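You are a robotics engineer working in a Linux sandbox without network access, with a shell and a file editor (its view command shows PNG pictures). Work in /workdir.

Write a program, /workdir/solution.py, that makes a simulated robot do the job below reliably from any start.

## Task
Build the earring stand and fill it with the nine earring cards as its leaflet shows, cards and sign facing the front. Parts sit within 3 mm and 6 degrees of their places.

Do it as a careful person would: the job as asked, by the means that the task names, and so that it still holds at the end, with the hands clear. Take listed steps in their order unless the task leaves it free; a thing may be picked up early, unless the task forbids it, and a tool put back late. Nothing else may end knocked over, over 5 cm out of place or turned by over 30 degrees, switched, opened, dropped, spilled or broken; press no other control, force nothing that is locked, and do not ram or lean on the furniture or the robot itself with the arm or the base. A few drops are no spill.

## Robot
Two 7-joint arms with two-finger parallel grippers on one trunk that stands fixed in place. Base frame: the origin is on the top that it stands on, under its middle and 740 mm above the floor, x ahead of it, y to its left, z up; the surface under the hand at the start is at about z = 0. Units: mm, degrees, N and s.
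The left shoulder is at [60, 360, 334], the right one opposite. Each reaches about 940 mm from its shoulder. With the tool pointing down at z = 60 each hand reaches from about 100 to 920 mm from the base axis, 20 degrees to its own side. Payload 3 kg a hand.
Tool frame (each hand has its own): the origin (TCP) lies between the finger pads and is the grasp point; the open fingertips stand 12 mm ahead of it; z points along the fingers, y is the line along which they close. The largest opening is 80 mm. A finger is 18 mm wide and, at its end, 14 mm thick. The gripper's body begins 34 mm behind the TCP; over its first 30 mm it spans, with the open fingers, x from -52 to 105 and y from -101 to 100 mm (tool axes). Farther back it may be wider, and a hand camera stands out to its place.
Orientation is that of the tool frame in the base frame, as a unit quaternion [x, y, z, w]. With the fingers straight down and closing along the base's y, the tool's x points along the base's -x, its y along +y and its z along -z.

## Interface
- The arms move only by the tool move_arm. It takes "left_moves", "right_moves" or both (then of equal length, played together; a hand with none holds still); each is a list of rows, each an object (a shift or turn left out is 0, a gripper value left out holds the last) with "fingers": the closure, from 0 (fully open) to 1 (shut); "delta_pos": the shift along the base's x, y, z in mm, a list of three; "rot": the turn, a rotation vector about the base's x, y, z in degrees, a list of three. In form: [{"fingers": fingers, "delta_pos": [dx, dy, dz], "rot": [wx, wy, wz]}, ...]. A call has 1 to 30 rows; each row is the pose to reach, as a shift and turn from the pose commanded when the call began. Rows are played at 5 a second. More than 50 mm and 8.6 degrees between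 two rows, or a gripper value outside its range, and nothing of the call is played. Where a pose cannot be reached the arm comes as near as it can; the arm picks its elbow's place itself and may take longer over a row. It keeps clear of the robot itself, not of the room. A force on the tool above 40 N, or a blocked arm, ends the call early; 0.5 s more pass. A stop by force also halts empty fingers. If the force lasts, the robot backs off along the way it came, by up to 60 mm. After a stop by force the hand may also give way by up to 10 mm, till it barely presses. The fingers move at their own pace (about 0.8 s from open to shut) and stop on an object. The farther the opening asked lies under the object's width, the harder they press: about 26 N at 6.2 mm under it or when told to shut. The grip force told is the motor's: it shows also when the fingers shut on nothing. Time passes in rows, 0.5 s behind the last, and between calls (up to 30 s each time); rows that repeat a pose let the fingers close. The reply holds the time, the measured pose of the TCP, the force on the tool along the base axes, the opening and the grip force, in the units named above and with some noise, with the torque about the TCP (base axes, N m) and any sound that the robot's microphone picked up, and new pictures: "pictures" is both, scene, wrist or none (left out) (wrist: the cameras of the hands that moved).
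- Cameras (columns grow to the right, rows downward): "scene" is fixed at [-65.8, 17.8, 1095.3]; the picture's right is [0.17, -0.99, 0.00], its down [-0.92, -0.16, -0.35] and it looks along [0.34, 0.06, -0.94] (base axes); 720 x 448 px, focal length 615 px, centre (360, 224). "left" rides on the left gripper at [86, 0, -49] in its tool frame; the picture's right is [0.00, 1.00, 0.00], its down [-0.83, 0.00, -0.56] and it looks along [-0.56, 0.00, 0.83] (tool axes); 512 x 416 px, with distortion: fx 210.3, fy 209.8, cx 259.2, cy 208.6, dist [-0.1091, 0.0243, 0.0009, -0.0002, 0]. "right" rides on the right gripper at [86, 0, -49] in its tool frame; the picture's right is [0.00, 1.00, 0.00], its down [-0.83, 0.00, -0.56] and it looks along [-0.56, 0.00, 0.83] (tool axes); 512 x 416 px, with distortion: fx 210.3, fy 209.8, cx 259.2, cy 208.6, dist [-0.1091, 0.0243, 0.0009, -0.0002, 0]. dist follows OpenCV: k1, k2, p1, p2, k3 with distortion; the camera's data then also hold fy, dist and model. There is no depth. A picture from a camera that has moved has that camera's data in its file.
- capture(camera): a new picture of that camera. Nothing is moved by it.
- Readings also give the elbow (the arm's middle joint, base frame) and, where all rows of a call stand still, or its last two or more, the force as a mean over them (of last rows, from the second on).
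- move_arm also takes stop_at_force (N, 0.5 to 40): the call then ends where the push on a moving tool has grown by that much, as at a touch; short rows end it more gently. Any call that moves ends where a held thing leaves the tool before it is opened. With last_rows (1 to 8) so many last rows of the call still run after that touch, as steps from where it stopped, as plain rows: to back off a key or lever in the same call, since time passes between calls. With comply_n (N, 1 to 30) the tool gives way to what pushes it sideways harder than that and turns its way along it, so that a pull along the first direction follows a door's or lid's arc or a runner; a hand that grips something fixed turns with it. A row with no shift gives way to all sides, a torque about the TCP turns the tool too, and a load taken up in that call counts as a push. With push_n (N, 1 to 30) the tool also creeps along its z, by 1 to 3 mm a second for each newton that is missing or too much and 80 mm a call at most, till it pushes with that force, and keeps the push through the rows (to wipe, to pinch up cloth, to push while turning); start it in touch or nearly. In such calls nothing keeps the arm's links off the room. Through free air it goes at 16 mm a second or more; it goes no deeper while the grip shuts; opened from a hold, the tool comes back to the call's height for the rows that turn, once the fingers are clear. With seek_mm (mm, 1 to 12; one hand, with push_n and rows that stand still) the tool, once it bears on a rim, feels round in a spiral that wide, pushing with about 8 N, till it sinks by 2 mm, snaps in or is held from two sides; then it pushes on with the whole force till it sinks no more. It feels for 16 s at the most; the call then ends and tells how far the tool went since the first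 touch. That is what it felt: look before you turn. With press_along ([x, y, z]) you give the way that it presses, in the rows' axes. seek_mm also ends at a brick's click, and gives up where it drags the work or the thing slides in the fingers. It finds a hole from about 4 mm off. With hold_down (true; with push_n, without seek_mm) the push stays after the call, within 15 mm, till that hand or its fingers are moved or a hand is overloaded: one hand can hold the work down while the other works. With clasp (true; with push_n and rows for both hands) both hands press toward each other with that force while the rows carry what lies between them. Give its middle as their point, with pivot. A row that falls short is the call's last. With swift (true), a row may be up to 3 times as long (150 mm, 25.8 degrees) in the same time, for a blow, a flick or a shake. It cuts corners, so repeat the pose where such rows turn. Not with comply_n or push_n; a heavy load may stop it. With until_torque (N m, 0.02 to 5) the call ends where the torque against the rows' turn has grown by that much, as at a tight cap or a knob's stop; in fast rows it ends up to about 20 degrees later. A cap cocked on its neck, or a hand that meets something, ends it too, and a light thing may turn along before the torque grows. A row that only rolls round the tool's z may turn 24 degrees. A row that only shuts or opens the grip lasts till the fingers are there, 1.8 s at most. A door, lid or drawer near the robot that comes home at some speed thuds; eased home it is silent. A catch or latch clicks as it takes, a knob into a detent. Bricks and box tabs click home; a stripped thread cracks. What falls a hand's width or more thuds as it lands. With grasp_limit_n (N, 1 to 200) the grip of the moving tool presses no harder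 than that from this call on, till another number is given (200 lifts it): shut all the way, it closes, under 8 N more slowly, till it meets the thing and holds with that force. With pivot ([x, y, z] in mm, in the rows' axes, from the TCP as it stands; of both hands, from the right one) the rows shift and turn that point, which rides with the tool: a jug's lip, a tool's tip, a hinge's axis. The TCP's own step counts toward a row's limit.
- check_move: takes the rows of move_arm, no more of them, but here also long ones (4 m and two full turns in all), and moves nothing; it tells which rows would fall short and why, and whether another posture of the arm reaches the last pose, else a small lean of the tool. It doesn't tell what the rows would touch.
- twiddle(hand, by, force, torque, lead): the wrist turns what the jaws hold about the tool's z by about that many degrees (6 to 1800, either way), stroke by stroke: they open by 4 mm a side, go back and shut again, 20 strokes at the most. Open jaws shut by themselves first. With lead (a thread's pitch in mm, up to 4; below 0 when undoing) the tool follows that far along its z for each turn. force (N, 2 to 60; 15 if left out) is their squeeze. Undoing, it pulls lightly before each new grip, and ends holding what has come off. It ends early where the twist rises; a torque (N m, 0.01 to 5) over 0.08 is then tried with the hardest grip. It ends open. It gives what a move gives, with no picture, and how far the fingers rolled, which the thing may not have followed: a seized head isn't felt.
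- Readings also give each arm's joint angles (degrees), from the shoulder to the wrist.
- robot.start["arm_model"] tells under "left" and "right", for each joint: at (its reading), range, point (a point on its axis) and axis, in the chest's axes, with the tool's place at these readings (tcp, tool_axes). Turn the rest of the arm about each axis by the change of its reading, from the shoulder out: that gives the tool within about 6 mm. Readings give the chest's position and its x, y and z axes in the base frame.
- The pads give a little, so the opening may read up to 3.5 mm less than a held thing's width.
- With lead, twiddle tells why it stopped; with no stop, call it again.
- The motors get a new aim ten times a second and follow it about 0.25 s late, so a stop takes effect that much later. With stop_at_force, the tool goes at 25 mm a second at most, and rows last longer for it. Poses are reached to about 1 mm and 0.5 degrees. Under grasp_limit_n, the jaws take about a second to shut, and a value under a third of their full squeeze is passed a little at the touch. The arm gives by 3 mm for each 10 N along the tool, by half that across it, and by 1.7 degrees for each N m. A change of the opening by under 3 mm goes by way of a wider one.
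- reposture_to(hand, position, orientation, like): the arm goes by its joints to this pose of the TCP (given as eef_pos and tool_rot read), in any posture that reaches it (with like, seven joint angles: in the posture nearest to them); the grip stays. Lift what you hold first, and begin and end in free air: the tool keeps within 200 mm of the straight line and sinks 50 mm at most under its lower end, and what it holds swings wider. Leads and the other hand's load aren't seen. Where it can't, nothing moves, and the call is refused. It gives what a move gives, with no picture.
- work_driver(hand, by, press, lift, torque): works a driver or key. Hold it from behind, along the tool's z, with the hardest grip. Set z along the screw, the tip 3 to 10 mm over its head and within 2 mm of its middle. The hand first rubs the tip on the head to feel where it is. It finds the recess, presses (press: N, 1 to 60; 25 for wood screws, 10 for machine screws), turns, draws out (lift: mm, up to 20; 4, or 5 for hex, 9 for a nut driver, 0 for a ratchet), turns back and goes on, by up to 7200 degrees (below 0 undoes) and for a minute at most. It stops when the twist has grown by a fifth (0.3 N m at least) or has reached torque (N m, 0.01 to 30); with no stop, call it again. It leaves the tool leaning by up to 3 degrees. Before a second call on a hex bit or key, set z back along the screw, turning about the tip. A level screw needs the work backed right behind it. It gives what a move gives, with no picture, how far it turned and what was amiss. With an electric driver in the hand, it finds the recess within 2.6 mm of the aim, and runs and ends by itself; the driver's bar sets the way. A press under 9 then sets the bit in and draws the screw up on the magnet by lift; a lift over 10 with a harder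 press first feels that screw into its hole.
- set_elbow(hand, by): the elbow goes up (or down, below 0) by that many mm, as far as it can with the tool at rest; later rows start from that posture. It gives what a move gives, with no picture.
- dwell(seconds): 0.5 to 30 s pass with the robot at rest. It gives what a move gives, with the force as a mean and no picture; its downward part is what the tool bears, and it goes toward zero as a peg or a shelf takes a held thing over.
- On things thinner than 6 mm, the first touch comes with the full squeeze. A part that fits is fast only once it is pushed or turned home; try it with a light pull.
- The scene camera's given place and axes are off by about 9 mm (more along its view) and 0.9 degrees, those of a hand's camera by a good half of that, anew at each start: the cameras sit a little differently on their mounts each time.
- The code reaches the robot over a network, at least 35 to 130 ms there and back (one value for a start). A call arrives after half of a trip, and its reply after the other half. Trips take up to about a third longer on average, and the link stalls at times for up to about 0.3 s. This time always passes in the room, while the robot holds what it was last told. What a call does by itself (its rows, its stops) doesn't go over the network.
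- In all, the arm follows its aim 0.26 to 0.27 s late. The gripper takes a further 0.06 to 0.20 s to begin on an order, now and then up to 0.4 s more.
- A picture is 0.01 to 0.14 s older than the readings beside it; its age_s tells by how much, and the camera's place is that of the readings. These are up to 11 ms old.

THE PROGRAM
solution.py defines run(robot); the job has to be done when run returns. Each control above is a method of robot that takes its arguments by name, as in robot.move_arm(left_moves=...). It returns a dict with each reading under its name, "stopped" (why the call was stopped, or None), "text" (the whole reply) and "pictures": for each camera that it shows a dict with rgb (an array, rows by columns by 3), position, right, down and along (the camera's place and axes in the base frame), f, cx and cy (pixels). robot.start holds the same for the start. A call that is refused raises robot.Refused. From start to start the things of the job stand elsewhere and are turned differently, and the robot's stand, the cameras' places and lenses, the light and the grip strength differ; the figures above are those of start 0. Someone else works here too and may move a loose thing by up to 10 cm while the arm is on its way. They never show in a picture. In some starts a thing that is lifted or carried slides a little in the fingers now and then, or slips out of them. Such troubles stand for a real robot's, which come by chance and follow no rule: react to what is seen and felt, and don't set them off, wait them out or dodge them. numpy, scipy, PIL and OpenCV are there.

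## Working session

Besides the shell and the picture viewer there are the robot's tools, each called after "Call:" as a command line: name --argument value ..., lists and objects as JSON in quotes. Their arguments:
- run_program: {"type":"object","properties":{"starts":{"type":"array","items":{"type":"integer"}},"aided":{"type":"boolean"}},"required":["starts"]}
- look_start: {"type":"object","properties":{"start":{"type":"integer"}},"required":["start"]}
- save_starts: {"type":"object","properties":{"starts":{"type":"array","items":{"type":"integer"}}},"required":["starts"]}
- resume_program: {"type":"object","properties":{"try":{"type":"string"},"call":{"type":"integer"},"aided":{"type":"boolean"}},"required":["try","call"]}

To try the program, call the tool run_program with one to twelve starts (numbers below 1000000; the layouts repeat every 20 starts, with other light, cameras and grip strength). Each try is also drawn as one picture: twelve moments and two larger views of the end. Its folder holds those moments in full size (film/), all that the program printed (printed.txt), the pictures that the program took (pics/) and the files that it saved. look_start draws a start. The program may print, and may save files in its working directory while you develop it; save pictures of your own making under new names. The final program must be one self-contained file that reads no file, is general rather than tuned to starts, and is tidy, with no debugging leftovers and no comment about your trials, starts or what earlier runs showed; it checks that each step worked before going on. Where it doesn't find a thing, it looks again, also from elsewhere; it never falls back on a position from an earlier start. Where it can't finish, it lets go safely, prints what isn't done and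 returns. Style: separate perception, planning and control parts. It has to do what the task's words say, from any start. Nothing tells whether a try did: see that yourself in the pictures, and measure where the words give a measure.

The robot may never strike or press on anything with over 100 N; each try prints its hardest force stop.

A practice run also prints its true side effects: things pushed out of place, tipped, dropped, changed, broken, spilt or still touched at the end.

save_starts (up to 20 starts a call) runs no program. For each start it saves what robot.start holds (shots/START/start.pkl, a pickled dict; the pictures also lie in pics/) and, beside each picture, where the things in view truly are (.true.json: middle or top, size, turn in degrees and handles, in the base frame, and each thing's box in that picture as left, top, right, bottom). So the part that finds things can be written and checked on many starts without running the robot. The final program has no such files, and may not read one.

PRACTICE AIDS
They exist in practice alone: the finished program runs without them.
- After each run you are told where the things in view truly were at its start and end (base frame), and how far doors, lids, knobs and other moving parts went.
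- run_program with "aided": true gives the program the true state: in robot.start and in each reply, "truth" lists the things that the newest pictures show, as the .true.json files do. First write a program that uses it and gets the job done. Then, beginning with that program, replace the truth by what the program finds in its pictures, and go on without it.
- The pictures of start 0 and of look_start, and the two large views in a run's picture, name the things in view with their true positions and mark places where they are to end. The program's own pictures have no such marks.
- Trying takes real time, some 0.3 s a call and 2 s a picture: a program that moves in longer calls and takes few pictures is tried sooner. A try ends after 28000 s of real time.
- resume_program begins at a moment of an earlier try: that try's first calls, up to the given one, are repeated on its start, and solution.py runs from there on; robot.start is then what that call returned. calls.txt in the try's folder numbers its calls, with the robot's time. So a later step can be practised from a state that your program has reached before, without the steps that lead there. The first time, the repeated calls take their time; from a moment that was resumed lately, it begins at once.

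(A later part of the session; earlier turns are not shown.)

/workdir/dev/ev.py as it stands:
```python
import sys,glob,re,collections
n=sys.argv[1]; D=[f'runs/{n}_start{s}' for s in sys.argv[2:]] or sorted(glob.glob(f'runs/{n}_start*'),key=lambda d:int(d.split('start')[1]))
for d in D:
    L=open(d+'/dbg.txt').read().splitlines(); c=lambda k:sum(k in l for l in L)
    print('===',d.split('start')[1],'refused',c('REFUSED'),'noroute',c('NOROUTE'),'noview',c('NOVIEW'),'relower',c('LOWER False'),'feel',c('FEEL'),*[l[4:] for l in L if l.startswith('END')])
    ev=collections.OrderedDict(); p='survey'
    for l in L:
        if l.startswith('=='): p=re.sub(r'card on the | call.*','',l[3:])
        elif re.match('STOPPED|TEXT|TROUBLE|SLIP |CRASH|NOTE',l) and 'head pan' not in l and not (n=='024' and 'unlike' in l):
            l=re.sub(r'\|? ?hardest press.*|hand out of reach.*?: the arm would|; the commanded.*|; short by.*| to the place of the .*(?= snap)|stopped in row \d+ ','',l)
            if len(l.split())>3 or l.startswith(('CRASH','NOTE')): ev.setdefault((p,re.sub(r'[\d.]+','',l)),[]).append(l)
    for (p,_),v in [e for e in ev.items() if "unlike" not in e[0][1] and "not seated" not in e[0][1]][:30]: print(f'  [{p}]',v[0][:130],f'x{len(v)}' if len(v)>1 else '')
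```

Call:
run_program --starts '[80,81,82,83,84,85,86,87]' --aided true

```text
start 80: the program ran to its end; ended at 2393 s after 1462 calls; force stops 0; side effects: none; picture: runs/040_start80/film.png
truly, at the start (base frame, mm): stepped cheek middle [282.0, -97.0, 66.0], turned -85.0 degrees; sign post middle [381.0, -88.0, 112.0], turned -85.0 degrees; stepped cheek middle [285.0, -141.0, 66.0], turned -85.0 degrees; sign post middle [385.0, -132.0, 112.0], turned -85.0 degrees; slotted rail middle [346.0, -209.0, 10.0], turned -1.0 degrees; slotted rail middle [391.0, -254.0, 10.0], turned 2.0 degrees; slotted rail middle [287.0, -339.0, 10.0], turned 11.0 degrees; earring sign middle [428.0, 361.0, 18.0], turned -107.0 degrees; pink drop earring card middle [235.0, 308.0, 38.0], turned -87.0 degrees; daisy earring card middle [231.0, 367.0, 38.0], turned -87.0 degrees; pink drop earring card middle [280.0, 311.0, 38.0], turned -87.0 degrees; daisy earring card middle [276.0, 370.0, 38.0], turned -87.0 degrees; yellow hoop earring card middle [238.0, 249.0, 38.0], turned -87.0 degrees; daisy earring card middle [321.0, 372.0, 38.0], turned -87.0 degrees; yellow hoop earring card middle [283.0, 252.0, 38.0], turned -87.0 degrees; pink drop earring card middle [324.0, 313.0, 38.0], turned -87.0 degrees
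truly, at the end (base frame, mm): stepped cheek middle [322.0, -17.0, 66.0], turned -90.0 degrees; sign post middle [400.0, 140.0, 112.0], turned -60.0 degrees; stepped cheek middle [322.0, 177.0, 66.0], turned -90.0 degrees; sign post middle [400.0, 20.0, 112.0], turned -60.0 degrees; slotted rail middle [369.0, 80.0, 123.0], turned 90.0 degrees; slotted rail middle [321.0, 80.0, 89.0], turned 90.0 degrees; slotted rail middle [274.0, 80.0, 55.0], turned -90.0 degrees; earring sign middle [400.0, 81.0, 216.0], turned -90.0 degrees; pink drop earring card middle [364.0, 80.0, 155.0], turned -90.0 degrees; daisy earring card middle [317.0, 139.0, 121.0], turned -90.0 degrees; pink drop earring card middle [270.0, 139.0, 87.0], turned -90.0 degrees; daisy earring card middle [317.0, 21.0, 121.0], turned -90.0 degrees; yellow hoop earring card middle [364.0, 139.0, 155.0], turned -90.0 degrees; daisy earring card middle [270.0, 79.0, 87.0], turned -90.0 degrees; yellow hoop earring card middle [364.0, 20.0, 155.0], turned -90.0 degrees; pink drop earring card middle [270.0, 21.0, 87.0], turned -90.0 degrees
middle rail: the rail slipped out of the fingers
middle card on the top rail: the drop card slipped out of the fingers
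middle card on the top rail: the fingers met something over the drop card
right card on the middle rail: the daisy card slipped out of the fingers
middle card on the bottom rail: the daisy card slipped out of the fingers
The stand is built and filled.

start 81: the program ran to its end; ended at 1696 s after 1082 calls; force stops 0; side effects: none; picture: runs/040_start81/film.png
truly, at the start (base frame, mm): stepped cheek middle [324.0, -238.0, 66.0], turned -100.0 degrees; sign post middle [422.0, -255.0, 112.0], turned -100.0 degrees; stepped cheek middle [316.0, -281.0, 66.0], turned -100.0 degrees; sign post middle [415.0, -298.0, 112.0], turned -100.0 degrees; slotted rail middle [381.0, -353.0, 10.0], turned 2.0 degrees; slotted rail middle [375.0, -408.0, 10.0], turned -9.0 degrees; slotted rail middle [319.0, -500.0, 10.0], turned -6.0 degrees; earring sign middle [420.0, 164.0, 18.0], turned 113.0 degrees; pink drop earring card middle [220.0, 181.0, 38.0], turned -92.0 degrees; daisy earring card middle [222.0, 240.0, 38.0], turned -92.0 degrees; pink drop earring card middle [265.0, 179.0, 38.0], turned -92.0 degrees; daisy earring card middle [267.0, 238.0, 38.0], turned -92.0 degrees; yellow hoop earring card middle [218.0, 122.0, 38.0], turned -92.0 degrees; daisy earring card middle [312.0, 237.0, 38.0], turned -92.0 degrees; yellow hoop earring card middle [263.0, 121.0, 38.0], turned -92.0 degrees; pink drop earring card middle [310.0, 178.0, 38.0], turned -92.0 degrees
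truly, at the end (base frame, mm): stepped cheek middle [322.0, -167.0, 66.0], turned -90.0 degrees; sign post middle [400.0, -130.0, 112.0], turned -90.0 degrees; stepped cheek middle [322.0, 27.0, 66.0], turned -90.0 degrees; sign post middle [400.0, -10.0, 112.0], turned -60.0 degrees; slotted rail middle [368.0, -70.0, 123.0], turned -90.0 degrees; slotted rail middle [274.0, -69.0, 55.0], turned 90.0 degrees; slotted rail middle [322.0, -70.0, 89.0], turned 90.0 degrees; earring sign middle [400.0, -70.0, 216.0], turned -90.0 degrees; pink drop earring card middle [270.0, -10.0, 87.0], turned -90.0 degrees; daisy earring card middle [317.0, -11.0, 121.0], turned -90.0 degrees; pink drop earring card middle [270.0, -128.0, 87.0], turned -90.0 degrees; daisy earring card middle [270.0, -69.0, 87.0], turned -90.0 degrees; yellow hoop earring card middle [317.0, -70.0, 121.0], turned -90.0 degrees; daisy earring card middle [317.0, -129.0, 121.0], turned -90.0 degrees; yellow hoop earring card middle [364.0, -11.0, 155.0], turned -90.0 degrees; pink drop earring card middle [364.0, -70.0, 155.0], turned -90.0 degrees
top rail: the rail slipped out of the fingers
top rail: the fingers met something over the rail
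The stand is built and filled.

start 82: the program ran to its end; ended at 2070 s after 1336 calls; force stops 0; side effects: none; picture: runs/040_start82/film.png
truly, at the start (base frame, mm): stepped cheek middle [219.0, 249.0, 66.0], turned -86.0 degrees; sign post middle [319.0, 256.0, 112.0], turned -86.0 degrees; stepped cheek middle [222.0, 206.0, 66.0], turned -86.0 degrees; sign post middle [322.0, 212.0, 112.0], turned -86.0 degrees; slotted rail middle [370.0, 156.0, 10.0], turned 0.0 degrees; slotted rail middle [607.0, 181.0, 10.0], turned -20.0 degrees; slotted rail middle [317.0, 16.0, 10.0], turned -13.0 degrees; earring sign middle [381.0, 717.0, 18.0], turned -98.0 degrees; pink drop earring card middle [180.0, 690.0, 38.0], turned -76.0 degrees; daisy earring card middle [166.0, 747.0, 38.0], turned -76.0 degrees; pink drop earring card middle [223.0, 700.0, 38.0], turned -76.0 degrees; daisy earring card middle [209.0, 758.0, 38.0], turned -76.0 degrees; yellow hoop earring card middle [194.0, 632.0, 38.0], turned -76.0 degrees; daisy earring card middle [253.0, 769.0, 38.0], turned -76.0 degrees; yellow hoop earring card middle [237.0, 643.0, 38.0], turned -76.0 degrees; pink drop earring card middle [267.0, 711.0, 38.0], turned -76.0 degrees
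truly, at the end (base frame, mm): stepped cheek middle [322.0, 333.0, 66.0], turned -90.0 degrees; sign post middle [400.0, 370.0, 112.0], turned -59.0 degrees; stepped cheek middle [322.0, 527.0, 66.0], turned -90.0 degrees; sign post middle [400.0, 490.0, 112.0], turned -30.0 degrees; slotted rail middle [369.0, 430.0, 123.0], turned -90.0 degrees; slotted rail middle [322.0, 430.0, 89.0], turned 90.0 degrees; slotted rail middle [275.0, 430.0, 55.0], turned -90.0 degrees; earring sign middle [399.0, 430.0, 216.0], turned -90.0 degrees; pink drop earring card middle [270.0, 490.0, 87.0], turned -90.0 degrees; daisy earring card middle [317.0, 490.0, 121.0], turned -90.0 degrees; pink drop earring card middle [270.0, 371.0, 87.0], turned -90.0 degrees; daisy earring card middle [270.0, 431.0, 87.0], turned -90.0 degrees; yellow hoop earring card middle [317.0, 430.0, 121.0], turned -90.0 degrees; daisy earring card middle [318.0, 371.0, 121.0], turned -90.0 degrees; yellow hoop earring card middle [364.0, 371.0, 155.0], turned -90.0 degrees; pink drop earring card middle [364.0, 429.0, 155.0], turned -90.0 degrees
middle card on the bottom rail: the middle card on the bottom rail does not go in
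sign: the sign slipped out of the fingers
The stand is built and filled.

start 83: the program ran to its end; ended at 2348 s after 1330 calls; force stops 1, the hardest at 40 N; side effects: none; picture: runs/040_start83/film.png
truly, at the start (base frame, mm): stepped cheek middle [325.0, -94.0, 66.0], turned -86.0 degrees; sign post middle [425.0, -88.0, 112.0], turned -86.0 degrees; stepped cheek middle [328.0, -138.0, 66.0], turned -86.0 degrees; sign post middle [428.0, -132.0, 112.0], turned -86.0 degrees; slotted rail middle [242.0, -202.0, 10.0], turned 4.0 degrees; slotted rail middle [316.0, -250.0, 10.0], turned 0.0 degrees; slotted rail middle [312.0, -334.0, 10.0], turned -17.0 degrees; earring sign middle [448.0, 297.0, 18.0], turned -102.0 degrees; pink drop earring card middle [251.0, 337.0, 38.0], turned -102.0 degrees; daisy earring card middle [263.0, 394.0, 38.0], turned -102.0 degrees; pink drop earring card middle [295.0, 328.0, 38.0], turned -102.0 degrees; daisy earring card middle [307.0, 385.0, 38.0], turned -102.0 degrees; yellow hoop earring card middle [239.0, 279.0, 38.0], turned -102.0 degrees; daisy earring card middle [351.0, 376.0, 38.0], turned -102.0 degrees; yellow hoop earring card middle [283.0, 270.0, 38.0], turned -102.0 degrees; pink drop earring card middle [339.0, 319.0, 38.0], turned -102.0 degrees
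truly, at the end (base frame, mm): stepped cheek middle [322.0, 177.0, 66.0], turned -90.0 degrees; sign post middle [400.0, 20.0, 112.0], turned -120.0 degrees; stepped cheek middle [322.0, -17.0, 66.0], turned -90.0 degrees; sign post middle [515.0, 68.0, 6.0], turned 56.0 degrees; slotted rail middle [322.0, 80.0, 89.0], turned 90.0 degrees; slotted rail middle [274.0, 80.0, 55.0], turned 90.0 degrees; slotted rail middle [369.0, 80.0, 123.0], turned 90.0 degrees; earring sign middle [448.0, 297.0, 18.0], turned -102.0 degrees; pink drop earring card middle [270.0, 21.0, 87.0], turned -90.0 degrees; daisy earring card middle [317.0, 140.0, 121.0], turned -90.0 degrees; pink drop earring card middle [270.0, 140.0, 87.0], turned -90.0 degrees; daisy earring card middle [270.0, 81.0, 87.0], turned -90.0 degrees; yellow hoop earring card middle [364.0, 21.0, 155.0], turned -90.0 degrees; daisy earring card middle [317.0, 22.0, 121.0], turned -90.0 degrees; yellow hoop earring card middle [364.0, 139.0, 155.0], turned -90.0 degrees; pink drop earring card middle [364.0, 80.0, 155.0], turned -90.0 degrees
bottom rail: the rail slipped out of the fingers
left card on the bottom rail: the drop card slipped out of the fingers
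left post: the post slipped out of the fingers
Stopping: the left post could not be set in
Not done: left post, sign

start 84: the program ran to its end; ended at 2092 s after 1328 calls; force stops 0; side effects: none; picture: runs/040_start84/film.png
truly, at the start (base frame, mm): stepped cheek middle [361.0, -244.0, 66.0], turned -96.0 degrees; sign post middle [460.0, -254.0, 112.0], turned -96.0 degrees; stepped cheek middle [356.0, -288.0, 66.0], turned -96.0 degrees; sign post middle [456.0, -298.0, 112.0], turned -96.0 degrees; slotted rail middle [363.0, -353.0, 10.0], turned 4.0 degrees; slotted rail middle [355.0, -396.0, 10.0], turned 0.0 degrees; slotted rail middle [269.0, -477.0, 10.0], turned 9.0 degrees; earring sign middle [418.0, 157.0, 18.0], turned -83.0 degrees; pink drop earring card middle [181.0, 209.0, 38.0], turned -113.0 degrees; daisy earring card middle [204.0, 264.0, 38.0], turned -113.0 degrees; pink drop earring card middle [222.0, 192.0, 38.0], turned -113.0 degrees; daisy earring card middle [245.0, 246.0, 38.0], turned -113.0 degrees; daisy earring card middle [287.0, 228.0, 38.0], turned -113.0 degrees; yellow hoop earring card middle [199.0, 138.0, 38.0], turned -113.0 degrees; pink drop earring card middle [264.0, 174.0, 38.0], turned -113.0 degrees; yellow hoop earring card middle [241.0, 120.0, 38.0], turned -113.0 degrees
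truly, at the end (base frame, mm): stepped cheek middle [322.0, -167.0, 66.0], turned -90.0 degrees; sign post middle [400.0, -10.0, 112.0], turned -90.0 degrees; stepped cheek middle [322.0, 27.0, 66.0], turned -90.0 degrees; sign post middle [400.0, -130.0, 112.0], turned -60.0 degrees; slotted rail middle [321.0, -70.0, 89.0], turned 90.0 degrees; slotted rail middle [274.0, -69.0, 55.0], turned 90.0 degrees; slotted rail middle [368.0, -69.0, 123.0], turned 90.0 degrees; earring sign middle [454.0, 7.0, 11.0], turned -99.0 degrees; pink drop earring card middle [364.0, -70.0, 155.0], turned -90.0 degrees; daisy earring card middle [317.0, -10.0, 121.0], turned -90.0 degrees; pink drop earring card middle [270.0, -128.0, 87.0], turned -90.0 degrees; daisy earring card middle [317.0, -128.0, 121.0], turned -90.0 degrees; yellow hoop earring card middle [364.0, -11.0, 155.0], turned -90.0 degrees; daisy earring card middle [270.0, -69.0, 87.0], turned -90.0 degrees; yellow hoop earring card middle [317.0, -70.0, 121.0], turned -90.0 degrees; pink drop earring card middle [270.0, -11.0, 87.0], turned -90.0 degrees
left card on the bottom rail: the drop card slipped out of the fingers
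left card on the bottom rail: the drop card can't be made out in the fingers
left card on the bottom rail: the drop card can't be made out in the fingers
left card on the bottom rail: the drop card can't be made out in the fingers
left card on the bottom rail: the drop card can't be made out in the fingers
left card on the bottom rail: the fingers missed the drop card
sign: the sign slipped out of the fingers
Stopping: the sign could not be set in
Not done: sign

start 85: the program ran to its end; ended at 1186 s after 772 calls; force stops 0; side effects: none; picture: runs/040_start85/film.png
truly, at the start (base frame, mm): stepped cheek middle [322.0, -245.0, 66.0], turned -92.0 degrees; sign post middle [422.0, -247.0, 112.0], turned -92.0 degrees; stepped cheek middle [321.0, -289.0, 66.0], turned -92.0 degrees; sign post middle [421.0, -291.0, 112.0], turned -92.0 degrees; slotted rail middle [382.0, -356.0, 10.0], turned -2.0 degrees; slotted rail middle [351.0, -403.0, 10.0], turned 1.0 degrees; slotted rail middle [393.0, -481.0, 10.0], turned 17.0 degrees; earring sign middle [407.0, 199.0, 18.0], turned -103.0 degrees; pink drop earring card middle [192.0, 205.0, 38.0], turned -87.0 degrees; daisy earring card middle [190.0, 264.0, 38.0], turned -87.0 degrees; pink drop earring card middle [237.0, 207.0, 38.0], turned -87.0 degrees; daisy earring card middle [235.0, 266.0, 38.0], turned -87.0 degrees; yellow hoop earring card middle [195.0, 146.0, 38.0], turned -87.0 degrees; daisy earring card middle [279.0, 268.0, 38.0], turned -87.0 degrees; yellow hoop earring card middle [240.0, 148.0, 38.0], turned -87.0 degrees; pink drop earring card middle [282.0, 209.0, 38.0], turned -87.0 degrees
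truly, at the end (base frame, mm): stepped cheek middle [322.0, -167.0, 66.0], turned -90.0 degrees; sign post middle [422.0, -247.0, 112.0], turned -91.0 degrees; stepped cheek middle [322.0, 27.0, 66.0], turned -90.0 degrees; sign post middle [421.0, -291.0, 112.0], turned -91.0 degrees; slotted rail middle [368.0, -70.0, 123.0], turned -90.0 degrees; slotted rail middle [321.0, -70.0, 89.0], turned 90.0 degrees; slotted rail middle [275.0, -70.0, 55.0], turned 90.0 degrees; earring sign middle [407.0, 199.0, 18.0], turned -103.0 degrees; pink drop earring card middle [364.0, -69.0, 155.0], turned -90.0 degrees; daisy earring card middle [189.0, 265.0, 38.0], turned -87.0 degrees; pink drop earring card middle [237.0, 208.0, 38.0], turned -87.0 degrees; daisy earring card middle [234.0, 267.0, 38.0], turned -87.0 degrees; yellow hoop earring card middle [486.0, -23.0, 3.0], turned 0.0 degrees; daisy earring card middle [279.0, 269.0, 38.0], turned -87.0 degrees; yellow hoop earring card middle [364.0, -129.0, 155.0], turned -90.0 degrees; pink drop earring card middle [282.0, 210.0, 38.0], turned -87.0 degrees
right card on the top rail: the hoop card slipped out of the fingers
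right card on the top rail: the hoop card can't be made out in the fingers
middle card on the middle rail: the fingers missed the hoop card
Stopping: the middle card on the middle rail could not be set in
Not done: left card on the middle rail, middle card on the middle rail, right card on the middle rail, left card on the bottom rail, middle card on the bottom rail, right card on the bottom rail, left post, right post, sign

start 86: the program ran to its end; ended at 2280 s after 1453 calls; force stops 0; side effects: none; picture: runs/040_start86/film.png
truly, at the start (base frame, mm): stepped cheek middle [299.0, -186.0, 66.0], turned -59.0 degrees; sign post middle [385.0, -135.0, 112.0], turned -59.0 degrees; stepped cheek middle [322.0, -224.0, 66.0], turned -59.0 degrees; sign post middle [407.0, -173.0, 112.0], turned -59.0 degrees; slotted rail middle [338.0, -410.0, 10.0], turned 179.0 degrees; slotted rail middle [494.0, -202.0, 10.0], turned 103.0 degrees; slotted rail middle [267.0, -341.0, 10.0], turned -9.0 degrees; earring sign middle [456.0, 217.0, 18.0], turned -91.0 degrees; pink drop earring card middle [298.0, 301.0, 38.0], turned -86.0 degrees; daisy earring card middle [294.0, 360.0, 38.0], turned -86.0 degrees; pink drop earring card middle [343.0, 304.0, 38.0], turned -86.0 degrees; daisy earring card middle [339.0, 363.0, 38.0], turned -86.0 degrees; yellow hoop earring card middle [302.0, 242.0, 38.0], turned -86.0 degrees; daisy earring card middle [384.0, 366.0, 38.0], turned -86.0 degrees; yellow hoop earring card middle [347.0, 245.0, 38.0], turned -86.0 degrees; pink drop earring card middle [388.0, 307.0, 38.0], turned -86.0 degrees
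truly, at the end (base frame, mm): stepped cheek middle [322.0, -67.0, 66.0], turned -90.0 degrees; sign post middle [400.0, -30.0, 112.0], turned -60.0 degrees; stepped cheek middle [322.0, 127.0, 66.0], turned -90.0 degrees; sign post middle [400.0, 90.0, 112.0], turned -60.0 degrees; slotted rail middle [368.0, 30.0, 123.0], turned -90.0 degrees; slotted rail middle [321.0, 30.0, 89.0], turned 90.0 degrees; slotted rail middle [274.0, 30.0, 55.0], turned 90.0 degrees; earring sign middle [432.0, 239.0, 11.0], turned -90.0 degrees; pink drop earring card middle [364.0, 30.0, 155.0], turned -90.0 degrees; daisy earring card middle [317.0, -29.0, 121.0], turned -90.0 degrees; pink drop earring card middle [270.0, 89.0, 87.0], turned -90.0 degrees; daisy earring card middle [317.0, 89.0, 121.0], turned -90.0 degrees; yellow hoop earring card middle [364.0, -30.0, 155.0], turned -90.0 degrees; daisy earring card middle [270.0, 30.0, 87.0], turned -90.0 degrees; yellow hoop earring card middle [317.0, 30.0, 121.0], turned -90.0 degrees; pink drop earring card middle [270.0, -29.0, 87.0], turned -90.0 degrees
middle card on the top rail: the drop card slipped out of the fingers
middle card on the bottom rail: the daisy card slipped out of the fingers
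sign: the sign slipped out of the fingers
Stopping: the sign could not be set in
Not done: sign

start 87: the program ran to its end; ended at 2119 s after 1313 calls; force stops 0; side effects: none; picture: runs/040_start87/film.png
truly, at the start (base frame, mm): stepped cheek middle [366.0, -134.0, 66.0], turned -88.0 degrees; sign post middle [466.0, -131.0, 112.0], turned -88.0 degrees; stepped cheek middle [368.0, -178.0, 66.0], turned -88.0 degrees; sign post middle [468.0, -175.0, 112.0], turned -88.0 degrees; slotted rail middle [359.0, -248.0, 10.0], turned 4.0 degrees; slotted rail middle [411.0, -308.0, 10.0], turned -170.0 degrees; slotted rail middle [310.0, -391.0, 10.0], turned -169.0 degrees; earring sign middle [460.0, 275.0, 18.0], turned -90.0 degrees; pink drop earring card middle [301.0, 330.0, 38.0], turned -104.0 degrees; daisy earring card middle [315.0, 388.0, 38.0], turned -104.0 degrees; pink drop earring card middle [344.0, 320.0, 38.0], turned -104.0 degrees; daisy earring card middle [359.0, 377.0, 38.0], turned -104.0 degrees; yellow hoop earring card middle [286.0, 273.0, 38.0], turned -104.0 degrees; daisy earring card middle [402.0, 366.0, 38.0], turned -104.0 degrees; yellow hoop earring card middle [330.0, 262.0, 38.0], turned -104.0 degrees; pink drop earring card middle [388.0, 309.0, 38.0], turned -104.0 degrees
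truly, at the end (base frame, mm): stepped cheek middle [322.0, 127.0, 66.0], turned -90.0 degrees; sign post middle [400.0, 90.0, 112.0], turned -168.0 degrees; stepped cheek middle [322.0, -67.0, 66.0], turned -90.0 degrees; sign post middle [400.0, -30.0, 112.0], turned -90.0 degrees; slotted rail middle [321.0, 30.0, 89.0], turned 90.0 degrees; slotted rail middle [274.0, 30.0, 55.0], turned -90.0 degrees; slotted rail middle [369.0, 30.0, 123.0], turned -90.0 degrees; earring sign middle [468.0, 33.0, 11.0], turned -99.0 degrees; pink drop earring card middle [270.0, -28.0, 87.0], turned -90.0 degrees; daisy earring card middle [317.0, -29.0, 121.0], turned -90.0 degrees; pink drop earring card middle [270.0, 90.0, 87.0], turned -90.0 degrees; daisy earring card middle [270.0, 31.0, 87.0], turned -90.0 degrees; yellow hoop earring card middle [364.0, -28.0, 155.0], turned -90.0 degrees; daisy earring card middle [317.0, 89.0, 121.0], turned -90.0 degrees; yellow hoop earring card middle [364.0, 89.0, 155.0], turned -90.0 degrees; pink drop earring card middle [364.0, 31.0, 155.0], turned -90.0 degrees
middle card on the top rail: the drop card slipped out of the fingers
right card on the top rail: the hoop card slipped out of the fingers
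left post: the post slipped out of the fingers
sign: the sign slipped out of the fingers
sign: the sign is not to be found
Stopping: the sign could not be set in
Not done: sign
```

```bash
cd /workdir; dev/py dev/ev.py 040 | grep -v "slipped\|find_fallen\|examine [lr]" | sed 's/ call [0-9]* t [0-9]*//;s/NOTE //' | cut -c1-140
```

```text
=== 80 refused 0 noroute 1 noview 2 relower 0 feel 0 cpu 187 s, 191 views, 1462 calls, t 2393
  [survey] flipped base [9, 3, 1, 2] [3.43 -1.51]  x3
  [survey] flipped sign [16] [0.27 -0.06 -0.32 0. ]  
  [bottom rail] flipped rail [28, 29] [0.36 0. -0.12 0. ]  
  [bottom rail] flipped rail [30, 31] [0.52 0. 0.01 0. ]  
  [middle rail] injected drop rail [391. -250. 70.] call 215 snap 12 
  [middle rail] flipped rail [33, 34, 35, 36] [2.24 0.01 -0.25 -0.14]  
  [middle rail] found rail [390.8 -250.4 9.5] x [0.04 -1. 0.01] z [-0. 0.01 1. ] snap 15 
  [middle rail] truly [391.0, -250.0, 10.0] 2.0 0 off 1 
  [middle rail] flipped rail [41, 42] [0.87 -0.11 -0.11 -0.1 ]  
  [middle rail] flipped rail [43, 44] [0.83 0. -0.23 0. ]  x2
  [top rail] flipped rail [48, 49] [0.38 -0. -0.15 -0.01]  
  [top rail] flipped rail [50, 51] [0.59 0. 0.11 -0.02]  
  [left top rail] flipped hoop card [53, 54] [0.22 -0.13 0. 0. ]  x2
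  [middle top rail] injected drop drop card [241. 308. 103.] call 427 snap 28 
  [middle top rail] flipped drop card [58, 59, 60, 61] [0.02 0.04 -0.1 -0.01] openopenopen 
  [middle top rail] found drop card [261.7 313.2 41. ] x [-0.99 -0.09 -0.06] z [-0.05 -0.13 0.99] snap 31 
  [middle top rail] truly [248.0, 309.0, 42.0] -87.0 20 off 14 x4
  [middle top rail] find_moved drop card [261.66 313.21 41.02] snap 33 x2
  [middle top rail] flipped drop card [70, 71, 72, 73] [0.05 -0.01 0.49 -0.52]  
  [middle top rail] found drop card [252.7 310.7 40.5] x [0.97 0.1 -0.24] z [0.24 -0.04 0.97] snap 35 
  [middle top rail] found drop card [252.7 310.7 40.5] 6 x2
  [middle top rail] flipped drop card [83, 84, 85, 86] [0.02 -0.03 -0.72 0.88]  
  [middle top rail] found drop card [249.4 308.6 42.1] x [0.94 0.04 -0.34] z [0.34 0.02 0.94] snap 40 
  [middle top rail] TROUBLE in fetch the fingers met something over the drop card snap 43 
=== 81 refused 0 noroute 0 noview 1 relower 0 feel 2 cpu 122 s, 135 views, 1082 calls, t 1696
  [survey] flipped base [9, 6, 1, 2] [3.07 -1.44]  x3
  [survey] flipped sign [16] [0. -0.31 -0.31 0. ] open 
  [survey] flipped sign [16, 17] [-0. -0.63 -0.36 0.27]  
  [bottom rail] flipped rail [29, 30] [0.34 0. -0.11 0. ]  x2
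  [middle rail] flipped rail [34, 35] [0.5 0. -0.11 0. ]  x2
  [top rail] injected drop rail [382. -357. 73.] call 276 snap 16 
  [top rail] flipped rail [39, 40, 41, 42] [2.24 -0.01 -0.39 -0.08]  
  [top rail] found rail [382.3 -356.9 9.8] x [0.03 -1. 0. ] z [0. 0. 1.] snap 19 
  [top rail] truly [382.0, -357.0, 10.0] 2.0 0 off 0 x2
  [top rail] TROUBLE in fetch the fingers met something over the rail snap 21 
  [top rail] look_over snap 22 
  [top rail] flipped rail [51, 52, 53, 54] [1.99 -0.17 -0.59 -0.1 ]  
  [top rail] found rail [329.8 -342.6 9.8] x [0.03 -1. 0. ] z [-0. 0. 1.] snap 24 
  [top rail] flipped rail [59, 60] [0.17 -0.11 -0.01 -0.12]  
  [top rail] flipped rail [61, 62] [0.25 0. -0.04 0. ]  x2
  [left top rail] flipped hoop card [66, 67] [0.24 -0.15 0. 0. ]  x2
  [middle top rail] flipped drop card [71, 72] [0.14 -0.04 0. 0. ]  x2
  [right top rail] flipped hoop card [76, 77] [0.11 -0.03 0. 0. ]  x2
  [inspect] flipped hoop card [80, 81] [0.24 -0.04 0. 0. ]  x12
  [inspect] flipped drop card [80, 81] [0.27 -0.18 0. 0. ]  x11
  [left middle rail] flipped daisy card [83, 84] [0.09 -0.01 0. 0. ]  x2
  [middle middle rail] flipped hoop card [88, 89] [0.13 -0.05 0. 0. ]  x2
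  [right middle rail] flipped daisy card [93, 94] [0.08 -0.04 0. 0. ]  x2
  [inspect] flipped daisy card [97, 98] [0.16 -0.05 0. 0. ]  x10
  [left bottom rail] flipped drop card [100, 101] [0.01 -0. 0. 0. ]  
  [left bottom rail] flipped drop card [102, 103] [0. -0. 0. 0.]  
  [middle bottom rail] flipped daisy card [105, 106] [0.02 -0. 0. 0. ]  
=== 82 refused 0 noroute 1 noview 2 relower 6 feel 7 cpu 167 s, 167 views, 1336 calls, t 2070
  [survey] flipped base [9, 6, 0, 1] [3.19 -1.2 ]  
  [survey] flipped base [6, 0, 1, 3] [3.19 -1.21]  x2
  [survey] flipped sign [16] [0.29 -0.03 -0.32 0. ]  
  [bottom rail] flipped rail [36, 37] [0.12 -0.06 -0.07 -0.05]  
  [bottom rail] flipped rail [38, 39] [0.36 0.03 0.09 -0.08]  
  [middle rail] flipped rail [41, 42] [0.55 -0.04 0. 0.07]  
  [middle rail] flipped rail [43, 44] [0.62 -0.01 -0.17 -0.07]  
  [top rail] flipped rail [46, 47] [0.05 -0.08 -0.02 -0. ]  
  [top rail] flipped rail [48, 49] [0.32 -0. 0.04 -0.05]  
  [left top rail] flipped hoop card [51, 52] [0. 0. 0. 0.]  x2
  [middle top rail] flipped drop card [56, 57] [0.03 -0.01 0. 0. ]  
  [middle top rail] flipped drop card [58, 59] [0. 0. 0. 0.]  
  [right top rail] flipped hoop card [61, 62] [0.03 -0.01 0. 0. ]  
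  [right top rail] flipped hoop card [63, 64] [0. 0. 0. 0.]  
  [inspect] flipped hoop card [65, 66] [0.24 -0.11 0. 0. ]  x17
  [inspect] flipped drop card [65, 66] [0.31 -0.2 0. 0. ]  x12
  [right middle rail] flipped daisy card [68, 69] [0.16 0.02 0. 0. ]  
  [right middle rail] flipped daisy card [70, 71] [0.18 -0. 0. 0. ]  x3
  [left middle rail] flipped daisy card [73, 74] [0.05 -0.01 0. 0. ]  
  [left middle rail] flipped daisy card [75, 76] [0. 0. 0. 0.]  
  [middle middle rail] flipped hoop card [78, 79] [0. 0. 0. 0.]  
  [middle middle rail] flipped hoop card [80, 81] [0. 0. -0.01 -0. ]  
  [inspect] flipped daisy card [82, 83] [0.15 -0.02 0. 0. ]  x10
  [middle bottom rail] flipped daisy card [85, 86] [0.45 0.12 0. 0. ]  x2
  [middle bottom rail] flipped daisy card [86, 87, 88] [0.46 0.13 0. 0. ]  
  [middle bottom rail] flipped daisy card [89, 90] [0. 0. -0.32 -0.33]  x3
  [middle bottom rail] flipped daisy card [90, 91, 92] [0. 0. -0.32 -0.33]  
  [middle bottom rail] flipped daisy card [93, 94] [0.51 -0.05 0. 0. ]  x2
  [middle bottom rail] flipped daisy card [94, 95, 96] [0.51 -0.05 0. 0. ]  
=== 83 refused 0 noroute 0 noview 0 relower 0 feel 1 cpu 246 s, 176 views, 1330 calls, t 2348
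  [survey] flipped base [9, 3, 1, 2] [3.48 -1.53]  x3
  [survey] flipped sign [16] [0.29 -0.01 -0.3 0. ]  
  [bottom rail] injected drop rail [275. 80. 215.] call 167 snap 10 
  [bottom rail] TEXT 168 move_arm heard: thud 
  [bottom rail] flipped rail [28, 29, 30, 31] [2.23 -0.07 -0.53 -0.24]  
  [bottom rail] found rail [274.9 79.5 55. ] x [1. -0. -0.] z [0. 0. 1.] snap 13 
  [bottom rail] truly [275.0, 80.0, 55.0] 90.0 0 off 0 
  [middle rail] flipped rail [36, 37] [0.37 -0.01 0.04 -0.01]  
  [middle rail] flipped rail [38, 39] [0.58 -0. -0.05 -0.02]  
  [top rail] flipped rail [41, 42] [0.35 -0.02 0.01 -0. ]  
  [top rail] flipped rail [43, 44] [0.55 -0. -0.08 -0.02]  
  [right top rail] flipped hoop card [46, 47] [0.25 -0.19 0. 0. ]  x2
  [left top rail] flipped hoop card [51, 52] [0.22 -0.16 0. 0. ]  x2
  [middle top rail] flipped drop card [56, 57] [0.05 -0.01 0. 0. ]  x3
  [middle top rail] flipped drop card [62, 63] [0. 0. 0. 0.]  
  [inspect] flipped hoop card [64, 65] [0.21 -0.09 0. 0. ]  x8
  [inspect] flipped drop card [64, 65] [0.29 -0.19 0. 0. ]  x5
  [middle middle rail] flipped hoop card [67, 68] [0.06 -0.03 0. 0. ]  x2
  [left middle rail] flipped daisy card [72, 73] [0.06 -0.02 0. 0. ]  x2
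  [right middle rail] flipped daisy card [77, 78] [0.18 -0.03 0. 0. ]  x2
  [inspect] flipped daisy card [81, 82] [0.08 -0.03 0. 0. ]  x5
  [middle bottom rail] flipped daisy card [84, 85] [0.03 0. 0. 0. ]  
  [middle bottom rail] flipped daisy card [86, 87] [0.03 -0. 0. 0. ]  
  [left bottom rail] injected drop drop card [340. 255. 378.] call 685 snap 49 
  [left bottom rail] TEXT 686 move_arm heard: thud, thud 
=== 84 refused 0 noroute 0 noview 1 relower 1 feel 1 cpu 168 s, 165 views, 1328 calls, t 2092
  [survey] flipped base [6, 3, 1, 2] [3.38 -1.71]  x3
  [survey] flipped sign [16] [0.29 -0.01 -0.3 0. ]  
  [bottom rail] flipped rail [28, 29] [0.39 0. -0.16 0. ]  x2
  [middle rail] flipped rail [33, 34] [0.31 0. -0.13 0. ]  x2
  [top rail] flipped rail [38, 39] [0.44 -0.02 -0.17 0. ]  
  [top rail] flipped rail [40, 41] [0.58 -0.01 -0.17 -0.03]  
  [left top rail] flipped hoop card [43, 44] [0.09 -0.04 0. 0. ]  x2
  [middle top rail] flipped drop card [48, 49] [0.14 -0.08 0. 0. ]  x2
  [right top rail] flipped hoop card [53, 54] [0.11 -0.04 0. 0. ]  x2
  [inspect] flipped hoop card [57, 58] [0.21 -0.08 0. 0. ]  x14
  [inspect] flipped drop card [57, 58] [0.22 -0.16 0. 0. ]  x10
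  [left middle rail] flipped daisy card [60, 61] [0.03 -0.02 0. 0. ]  
  [left middle rail] flipped daisy card [62, 63] [0. 0. 0. 0.]  
  [middle middle rail] flipped hoop card [65, 66] [0.13 -0.05 0. 0. ]  x2
  [right middle rail] flipped daisy card [70, 71] [0.08 -0.05 0. 0. ]  x2
  [inspect] flipped daisy card [74, 75] [0.16 -0.07 0. 0. ]  x11
  [middle bottom rail] flipped daisy card [77, 78] [0.02 -0. 0. 0. ]  x2
  [middle bottom rail] flipped daisy card [79, 80] [0.02 0. 0. 0. ]  
  [left bottom rail] injected drop drop card [273. 168. 101.] call 687 snap 42 
  [left bottom rail] flipped drop card [82, 83, 84, 85] [0. 0. -1.77 -1.81] open x2
  [left bottom rail] found drop card [257.1 176.7 19.6] x [0. 0.01 1. ] z [0.92 -0.38 -0. ] snap 45 
  [left bottom rail] truly [257.0, 177.0, 18.0] -113.0 90 off 2 x3
  [left bottom rail] flipped drop card [90, 91] [-0.17 0.32 -0.22 -0.28]  
  [left bottom rail] flipped drop card [92, 93] [0.17 -0.08 -0.28 -0.23]  x2
  [left bottom rail] flipped drop card [93, 94, 95] [0.16 -0.08 -0.23 -0.22]  x2
  [left bottom rail] TROUBLE in examine the drop card can't be made out in the fingers snap 50 x4
  [left bottom rail] set_down left snap 57 
=== 85 refused 0 noroute 0 noview 1 relower 0 feel 0 cpu 104 s, 95 views, 772 calls, t 1186
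  [survey] flipped base [9, 6, 1, 2] [3.05 -1.37]  x3
  [survey] flipped sign [16] [0.29 0. -0.28 0. ]  
  [bottom rail] flipped rail [28, 29] [0.3 0. -0.06 0. ]  
  [bottom rail] flipped rail [30, 31] [0.44 0. 0.11 0. ]  
  [middle rail] flipped rail [33, 34] [0.3 0. -0.1 0. ]  
  [middle rail] flipped rail [35, 36] [0.48 0. 0.05 0. ]  
  [top rail] flipped rail [38, 39] [0.11 0. 0.01 0. ]  
  [top rail] flipped rail [40, 41] [0.42 0. -0.06 0. ]  
  [left top rail] flipped hoop card [43, 44] [0.23 -0.14 0. 0. ]  x2
  [middle top rail] flipped drop card [48, 49] [0.13 -0.04 0. 0. ]  x2
  [right top rail] injected drop hoop card [247. 150. 102.] call 415 snap 26 
  [right top rail] flipped hoop card [57, 58, 59, 60] [-1.5 -1.7 0. 0. ] open 
  [right top rail] found hoop card [218.5 148.7 37.9] x [0.62 0.04 0.78] z [-0.78 -0.05 0.62] snap 29 
  [right top rail] truly [220.0, 149.0, 34.0] -87.0 51 off 4 
  [right top rail] flipped hoop card [65, 66] [0. 0. -0.68 -0.7 ] open 
  [right top rail] flipped hoop card [66, 67, 68] [0. 0. -0.69 -0.7 ] open 
  [right top rail] TEXT 531 move_arm heard: thud 
  [right top rail] TROUBLE in examine the hoop card can't be made out in the fingers snap 33 
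  [right top rail] flipped hoop card [71, 72] [0.56 -0.46 0. 0. ]  x4
  [right top rail] flipped hoop card [72, 73, 74] [0.56 -0.46 0. 0. ]  
  [inspect] flipped hoop card [81, 82] [0.22 -0.04 0. 0. ]  x2
  [inspect] flipped drop card [81, 82] [0.28 -0.15 0. 0. ]  
  [middle middle rail] TROUBLE in fetch the fingers missed the hoop card snap 40 
  [middle middle rail] flipped hoop card [88, 89, 90, 91] [-1.11 -1.05 0. 0. ] open 
  [middle middle rail] found hoop card [486.3 -22.5 4.6] x [-0.01 -0. 1. ] z [0.01 -1. -0. ] snap 42 
  [middle middle rail] truly [486.0, -23.0, 3.0] 0.0 90 off 2 
=== 86 refused 0 noroute 0 noview 0 relower 0 feel 0 cpu 184 s, 162 views, 1453 calls, t 2280
  [survey] flipped base [9, 3, 1, 2] [3.43 -1.59]  x3
  [survey] flipped sign [16] [0.25 -0.06 -0.32 0. ]  
  [bottom rail] flipped rail [28, 29] [0.35 0. 0.16 0. ]  
  [bottom rail] flipped rail [30, 31] [0.51 0. -0.16 0. ]  
  [middle rail] flipped rail [33, 34] [0.27 0. -0.08 0. ]  x2
  [top rail] flipped rail [38, 39] [0.75 0. 0. 0. ]  
  [top rail] flipped rail [40, 41] [0.76 0. -0.18 0. ]  
  [left top rail] flipped hoop card [43, 44] [0.13 -0.04 0. 0. ]  x2
  [middle top rail] injected drop drop card [397. 314. 101.] call 348 snap 22 
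  [middle top rail] flipped drop card [48, 49, 50, 51] [0. 0. -1.7 -1.7] open 
  [middle top rail] found drop card [379.9 312.2 19.8] x [0.01 0. 1. ] z [-1. -0.07 0.01] snap 25 
  [middle top rail] truly [380.0, 312.0, 18.0] -86.0 90 off 2 
  [middle top rail] flipped drop card [56, 57] [0.14 -0.04 0. 0. ]  x2
  [right top rail] flipped hoop card [61, 62] [0.17 -0.06 0. 0. ]  x2
  [inspect] flipped hoop card [65, 66] [0.22 -0.13 0. 0. ]  x11
  [inspect] flipped drop card [65, 66] [0.29 -0.19 0. 0. ]  x8
  [middle middle rail] flipped hoop card [68, 69] [0.06 -0.02 0. 0. ]  x2
  [right middle rail] flipped daisy card [73, 74] [0.09 -0.02 0. 0. ]  x2
  [left middle rail] flipped daisy card [78, 79] [0.27 -0.04 0. 0. ]  x2
  [inspect] flipped daisy card [82, 83] [0.14 -0.08 0. 0. ]  x8
  [left bottom rail] flipped drop card [85, 86] [0.12 -0.03 0. 0. ]  x2
  [middle bottom rail] injected drop daisy card [267. 31. 175.] call 720 snap 48 
  [middle bottom rail] flipped daisy card [90, 91, 92, 93] [-1.33 -1.36 0. 0. ] open x3
  [middle bottom rail] found daisy card [228.5 29.1 18.6] x [-0.52 0.01 0.86] z [-0.86 -0. -0.52] snap 51 x3
  [middle bottom rail] truly [230.0, 29.0, 16.0] -90.0 121 off 3 x4
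  [middle bottom rail] drag daisy card [229. 29. 19.] left [0. 0. -1.] by [-28. 28.] cost 3.6 snap 52 x2
=== 87 refused 0 noroute 0 noview 1 relower 0 feel 1 cpu 159 s, 167 views, 1313 calls, t 2119
  [survey] flipped base [9, 3, 1, 2] [3.42 -1.38]  x3
  [survey] flipped sign [16] [0.29 -0.01 -0.3 0. ]  
  [bottom rail] flipped rail [28, 29] [0.29 0. 0. 0. ]  x2
  [middle rail] flipped rail [33, 34] [0.36 0. 0. 0. ]  x2
  [top rail] flipped rail [38, 39] [0.98 -0.02 -0. -0. ]  
  [top rail] flipped rail [40, 41] [0.84 -0. -0.2 -0.01]  
  [left top rail] flipped hoop card [43, 44] [0.24 -0.15 0. 0. ]  x2
  [middle top rail] injected drop drop card [353. 323. 101.] call 332 snap 22 
  [middle top rail] flipped drop card [48, 49, 50, 51] [0. 0. -1.56 -1.91] open 
  [middle top rail] found drop card [338.6 327.4 19.8] x [0. 0.01 1. ] z [0.97 -0.24 -0. ] snap 25 
  [middle top rail] truly [339.0, 327.0, 18.0] -104.0 90 off 2 
  [middle top rail] flipped drop card [56, 57] [0.05 -0.01 0. 0. ]  
  [middle top rail] flipped drop card [58, 59] [0. 0. 0. 0.]  
  [right top rail] injected drop hoop card [295. 269. 100.] call 429 snap 30 
  [right top rail] flipped hoop card [61, 62, 63, 64] [-1.78 -1.91 0. 0. ] open 
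  [right top rail] found hoop card [259.4 277.9 13.1] x [-0.33 0.1 0.94] z [0.91 -0.23 0.34] snap 33 
  [right top rail] truly [260.0, 278.0, 10.0] -104.0 109 off 3 
  [right top rail] flipped hoop card [69, 70] [-0.12 0.08 -0.36 -0.26] open 
  [right top rail] flipped hoop card [71, 72] [0.19 -0.16 -0.26 -0.39]  
  [right top rail] flipped hoop card [72, 73, 74] [0.19 -0.17 -0.26 -0.39]  
  [right top rail] flipped hoop card [75, 76] [0.53 -0.37 0. 0. ]  x3
  [inspect] flipped hoop card [81, 82] [0.22 -0.14 0. 0. ]  x11
  [inspect] flipped drop card [81, 82] [0.26 -0.15 0. 0. ]  x8
  [left middle rail] flipped daisy card [84, 85] [0.08 -0.04 0. 0. ]  x2
  [middle middle rail] flipped hoop card [89, 90] [0.04 -0.02 0. 0. ]  
```

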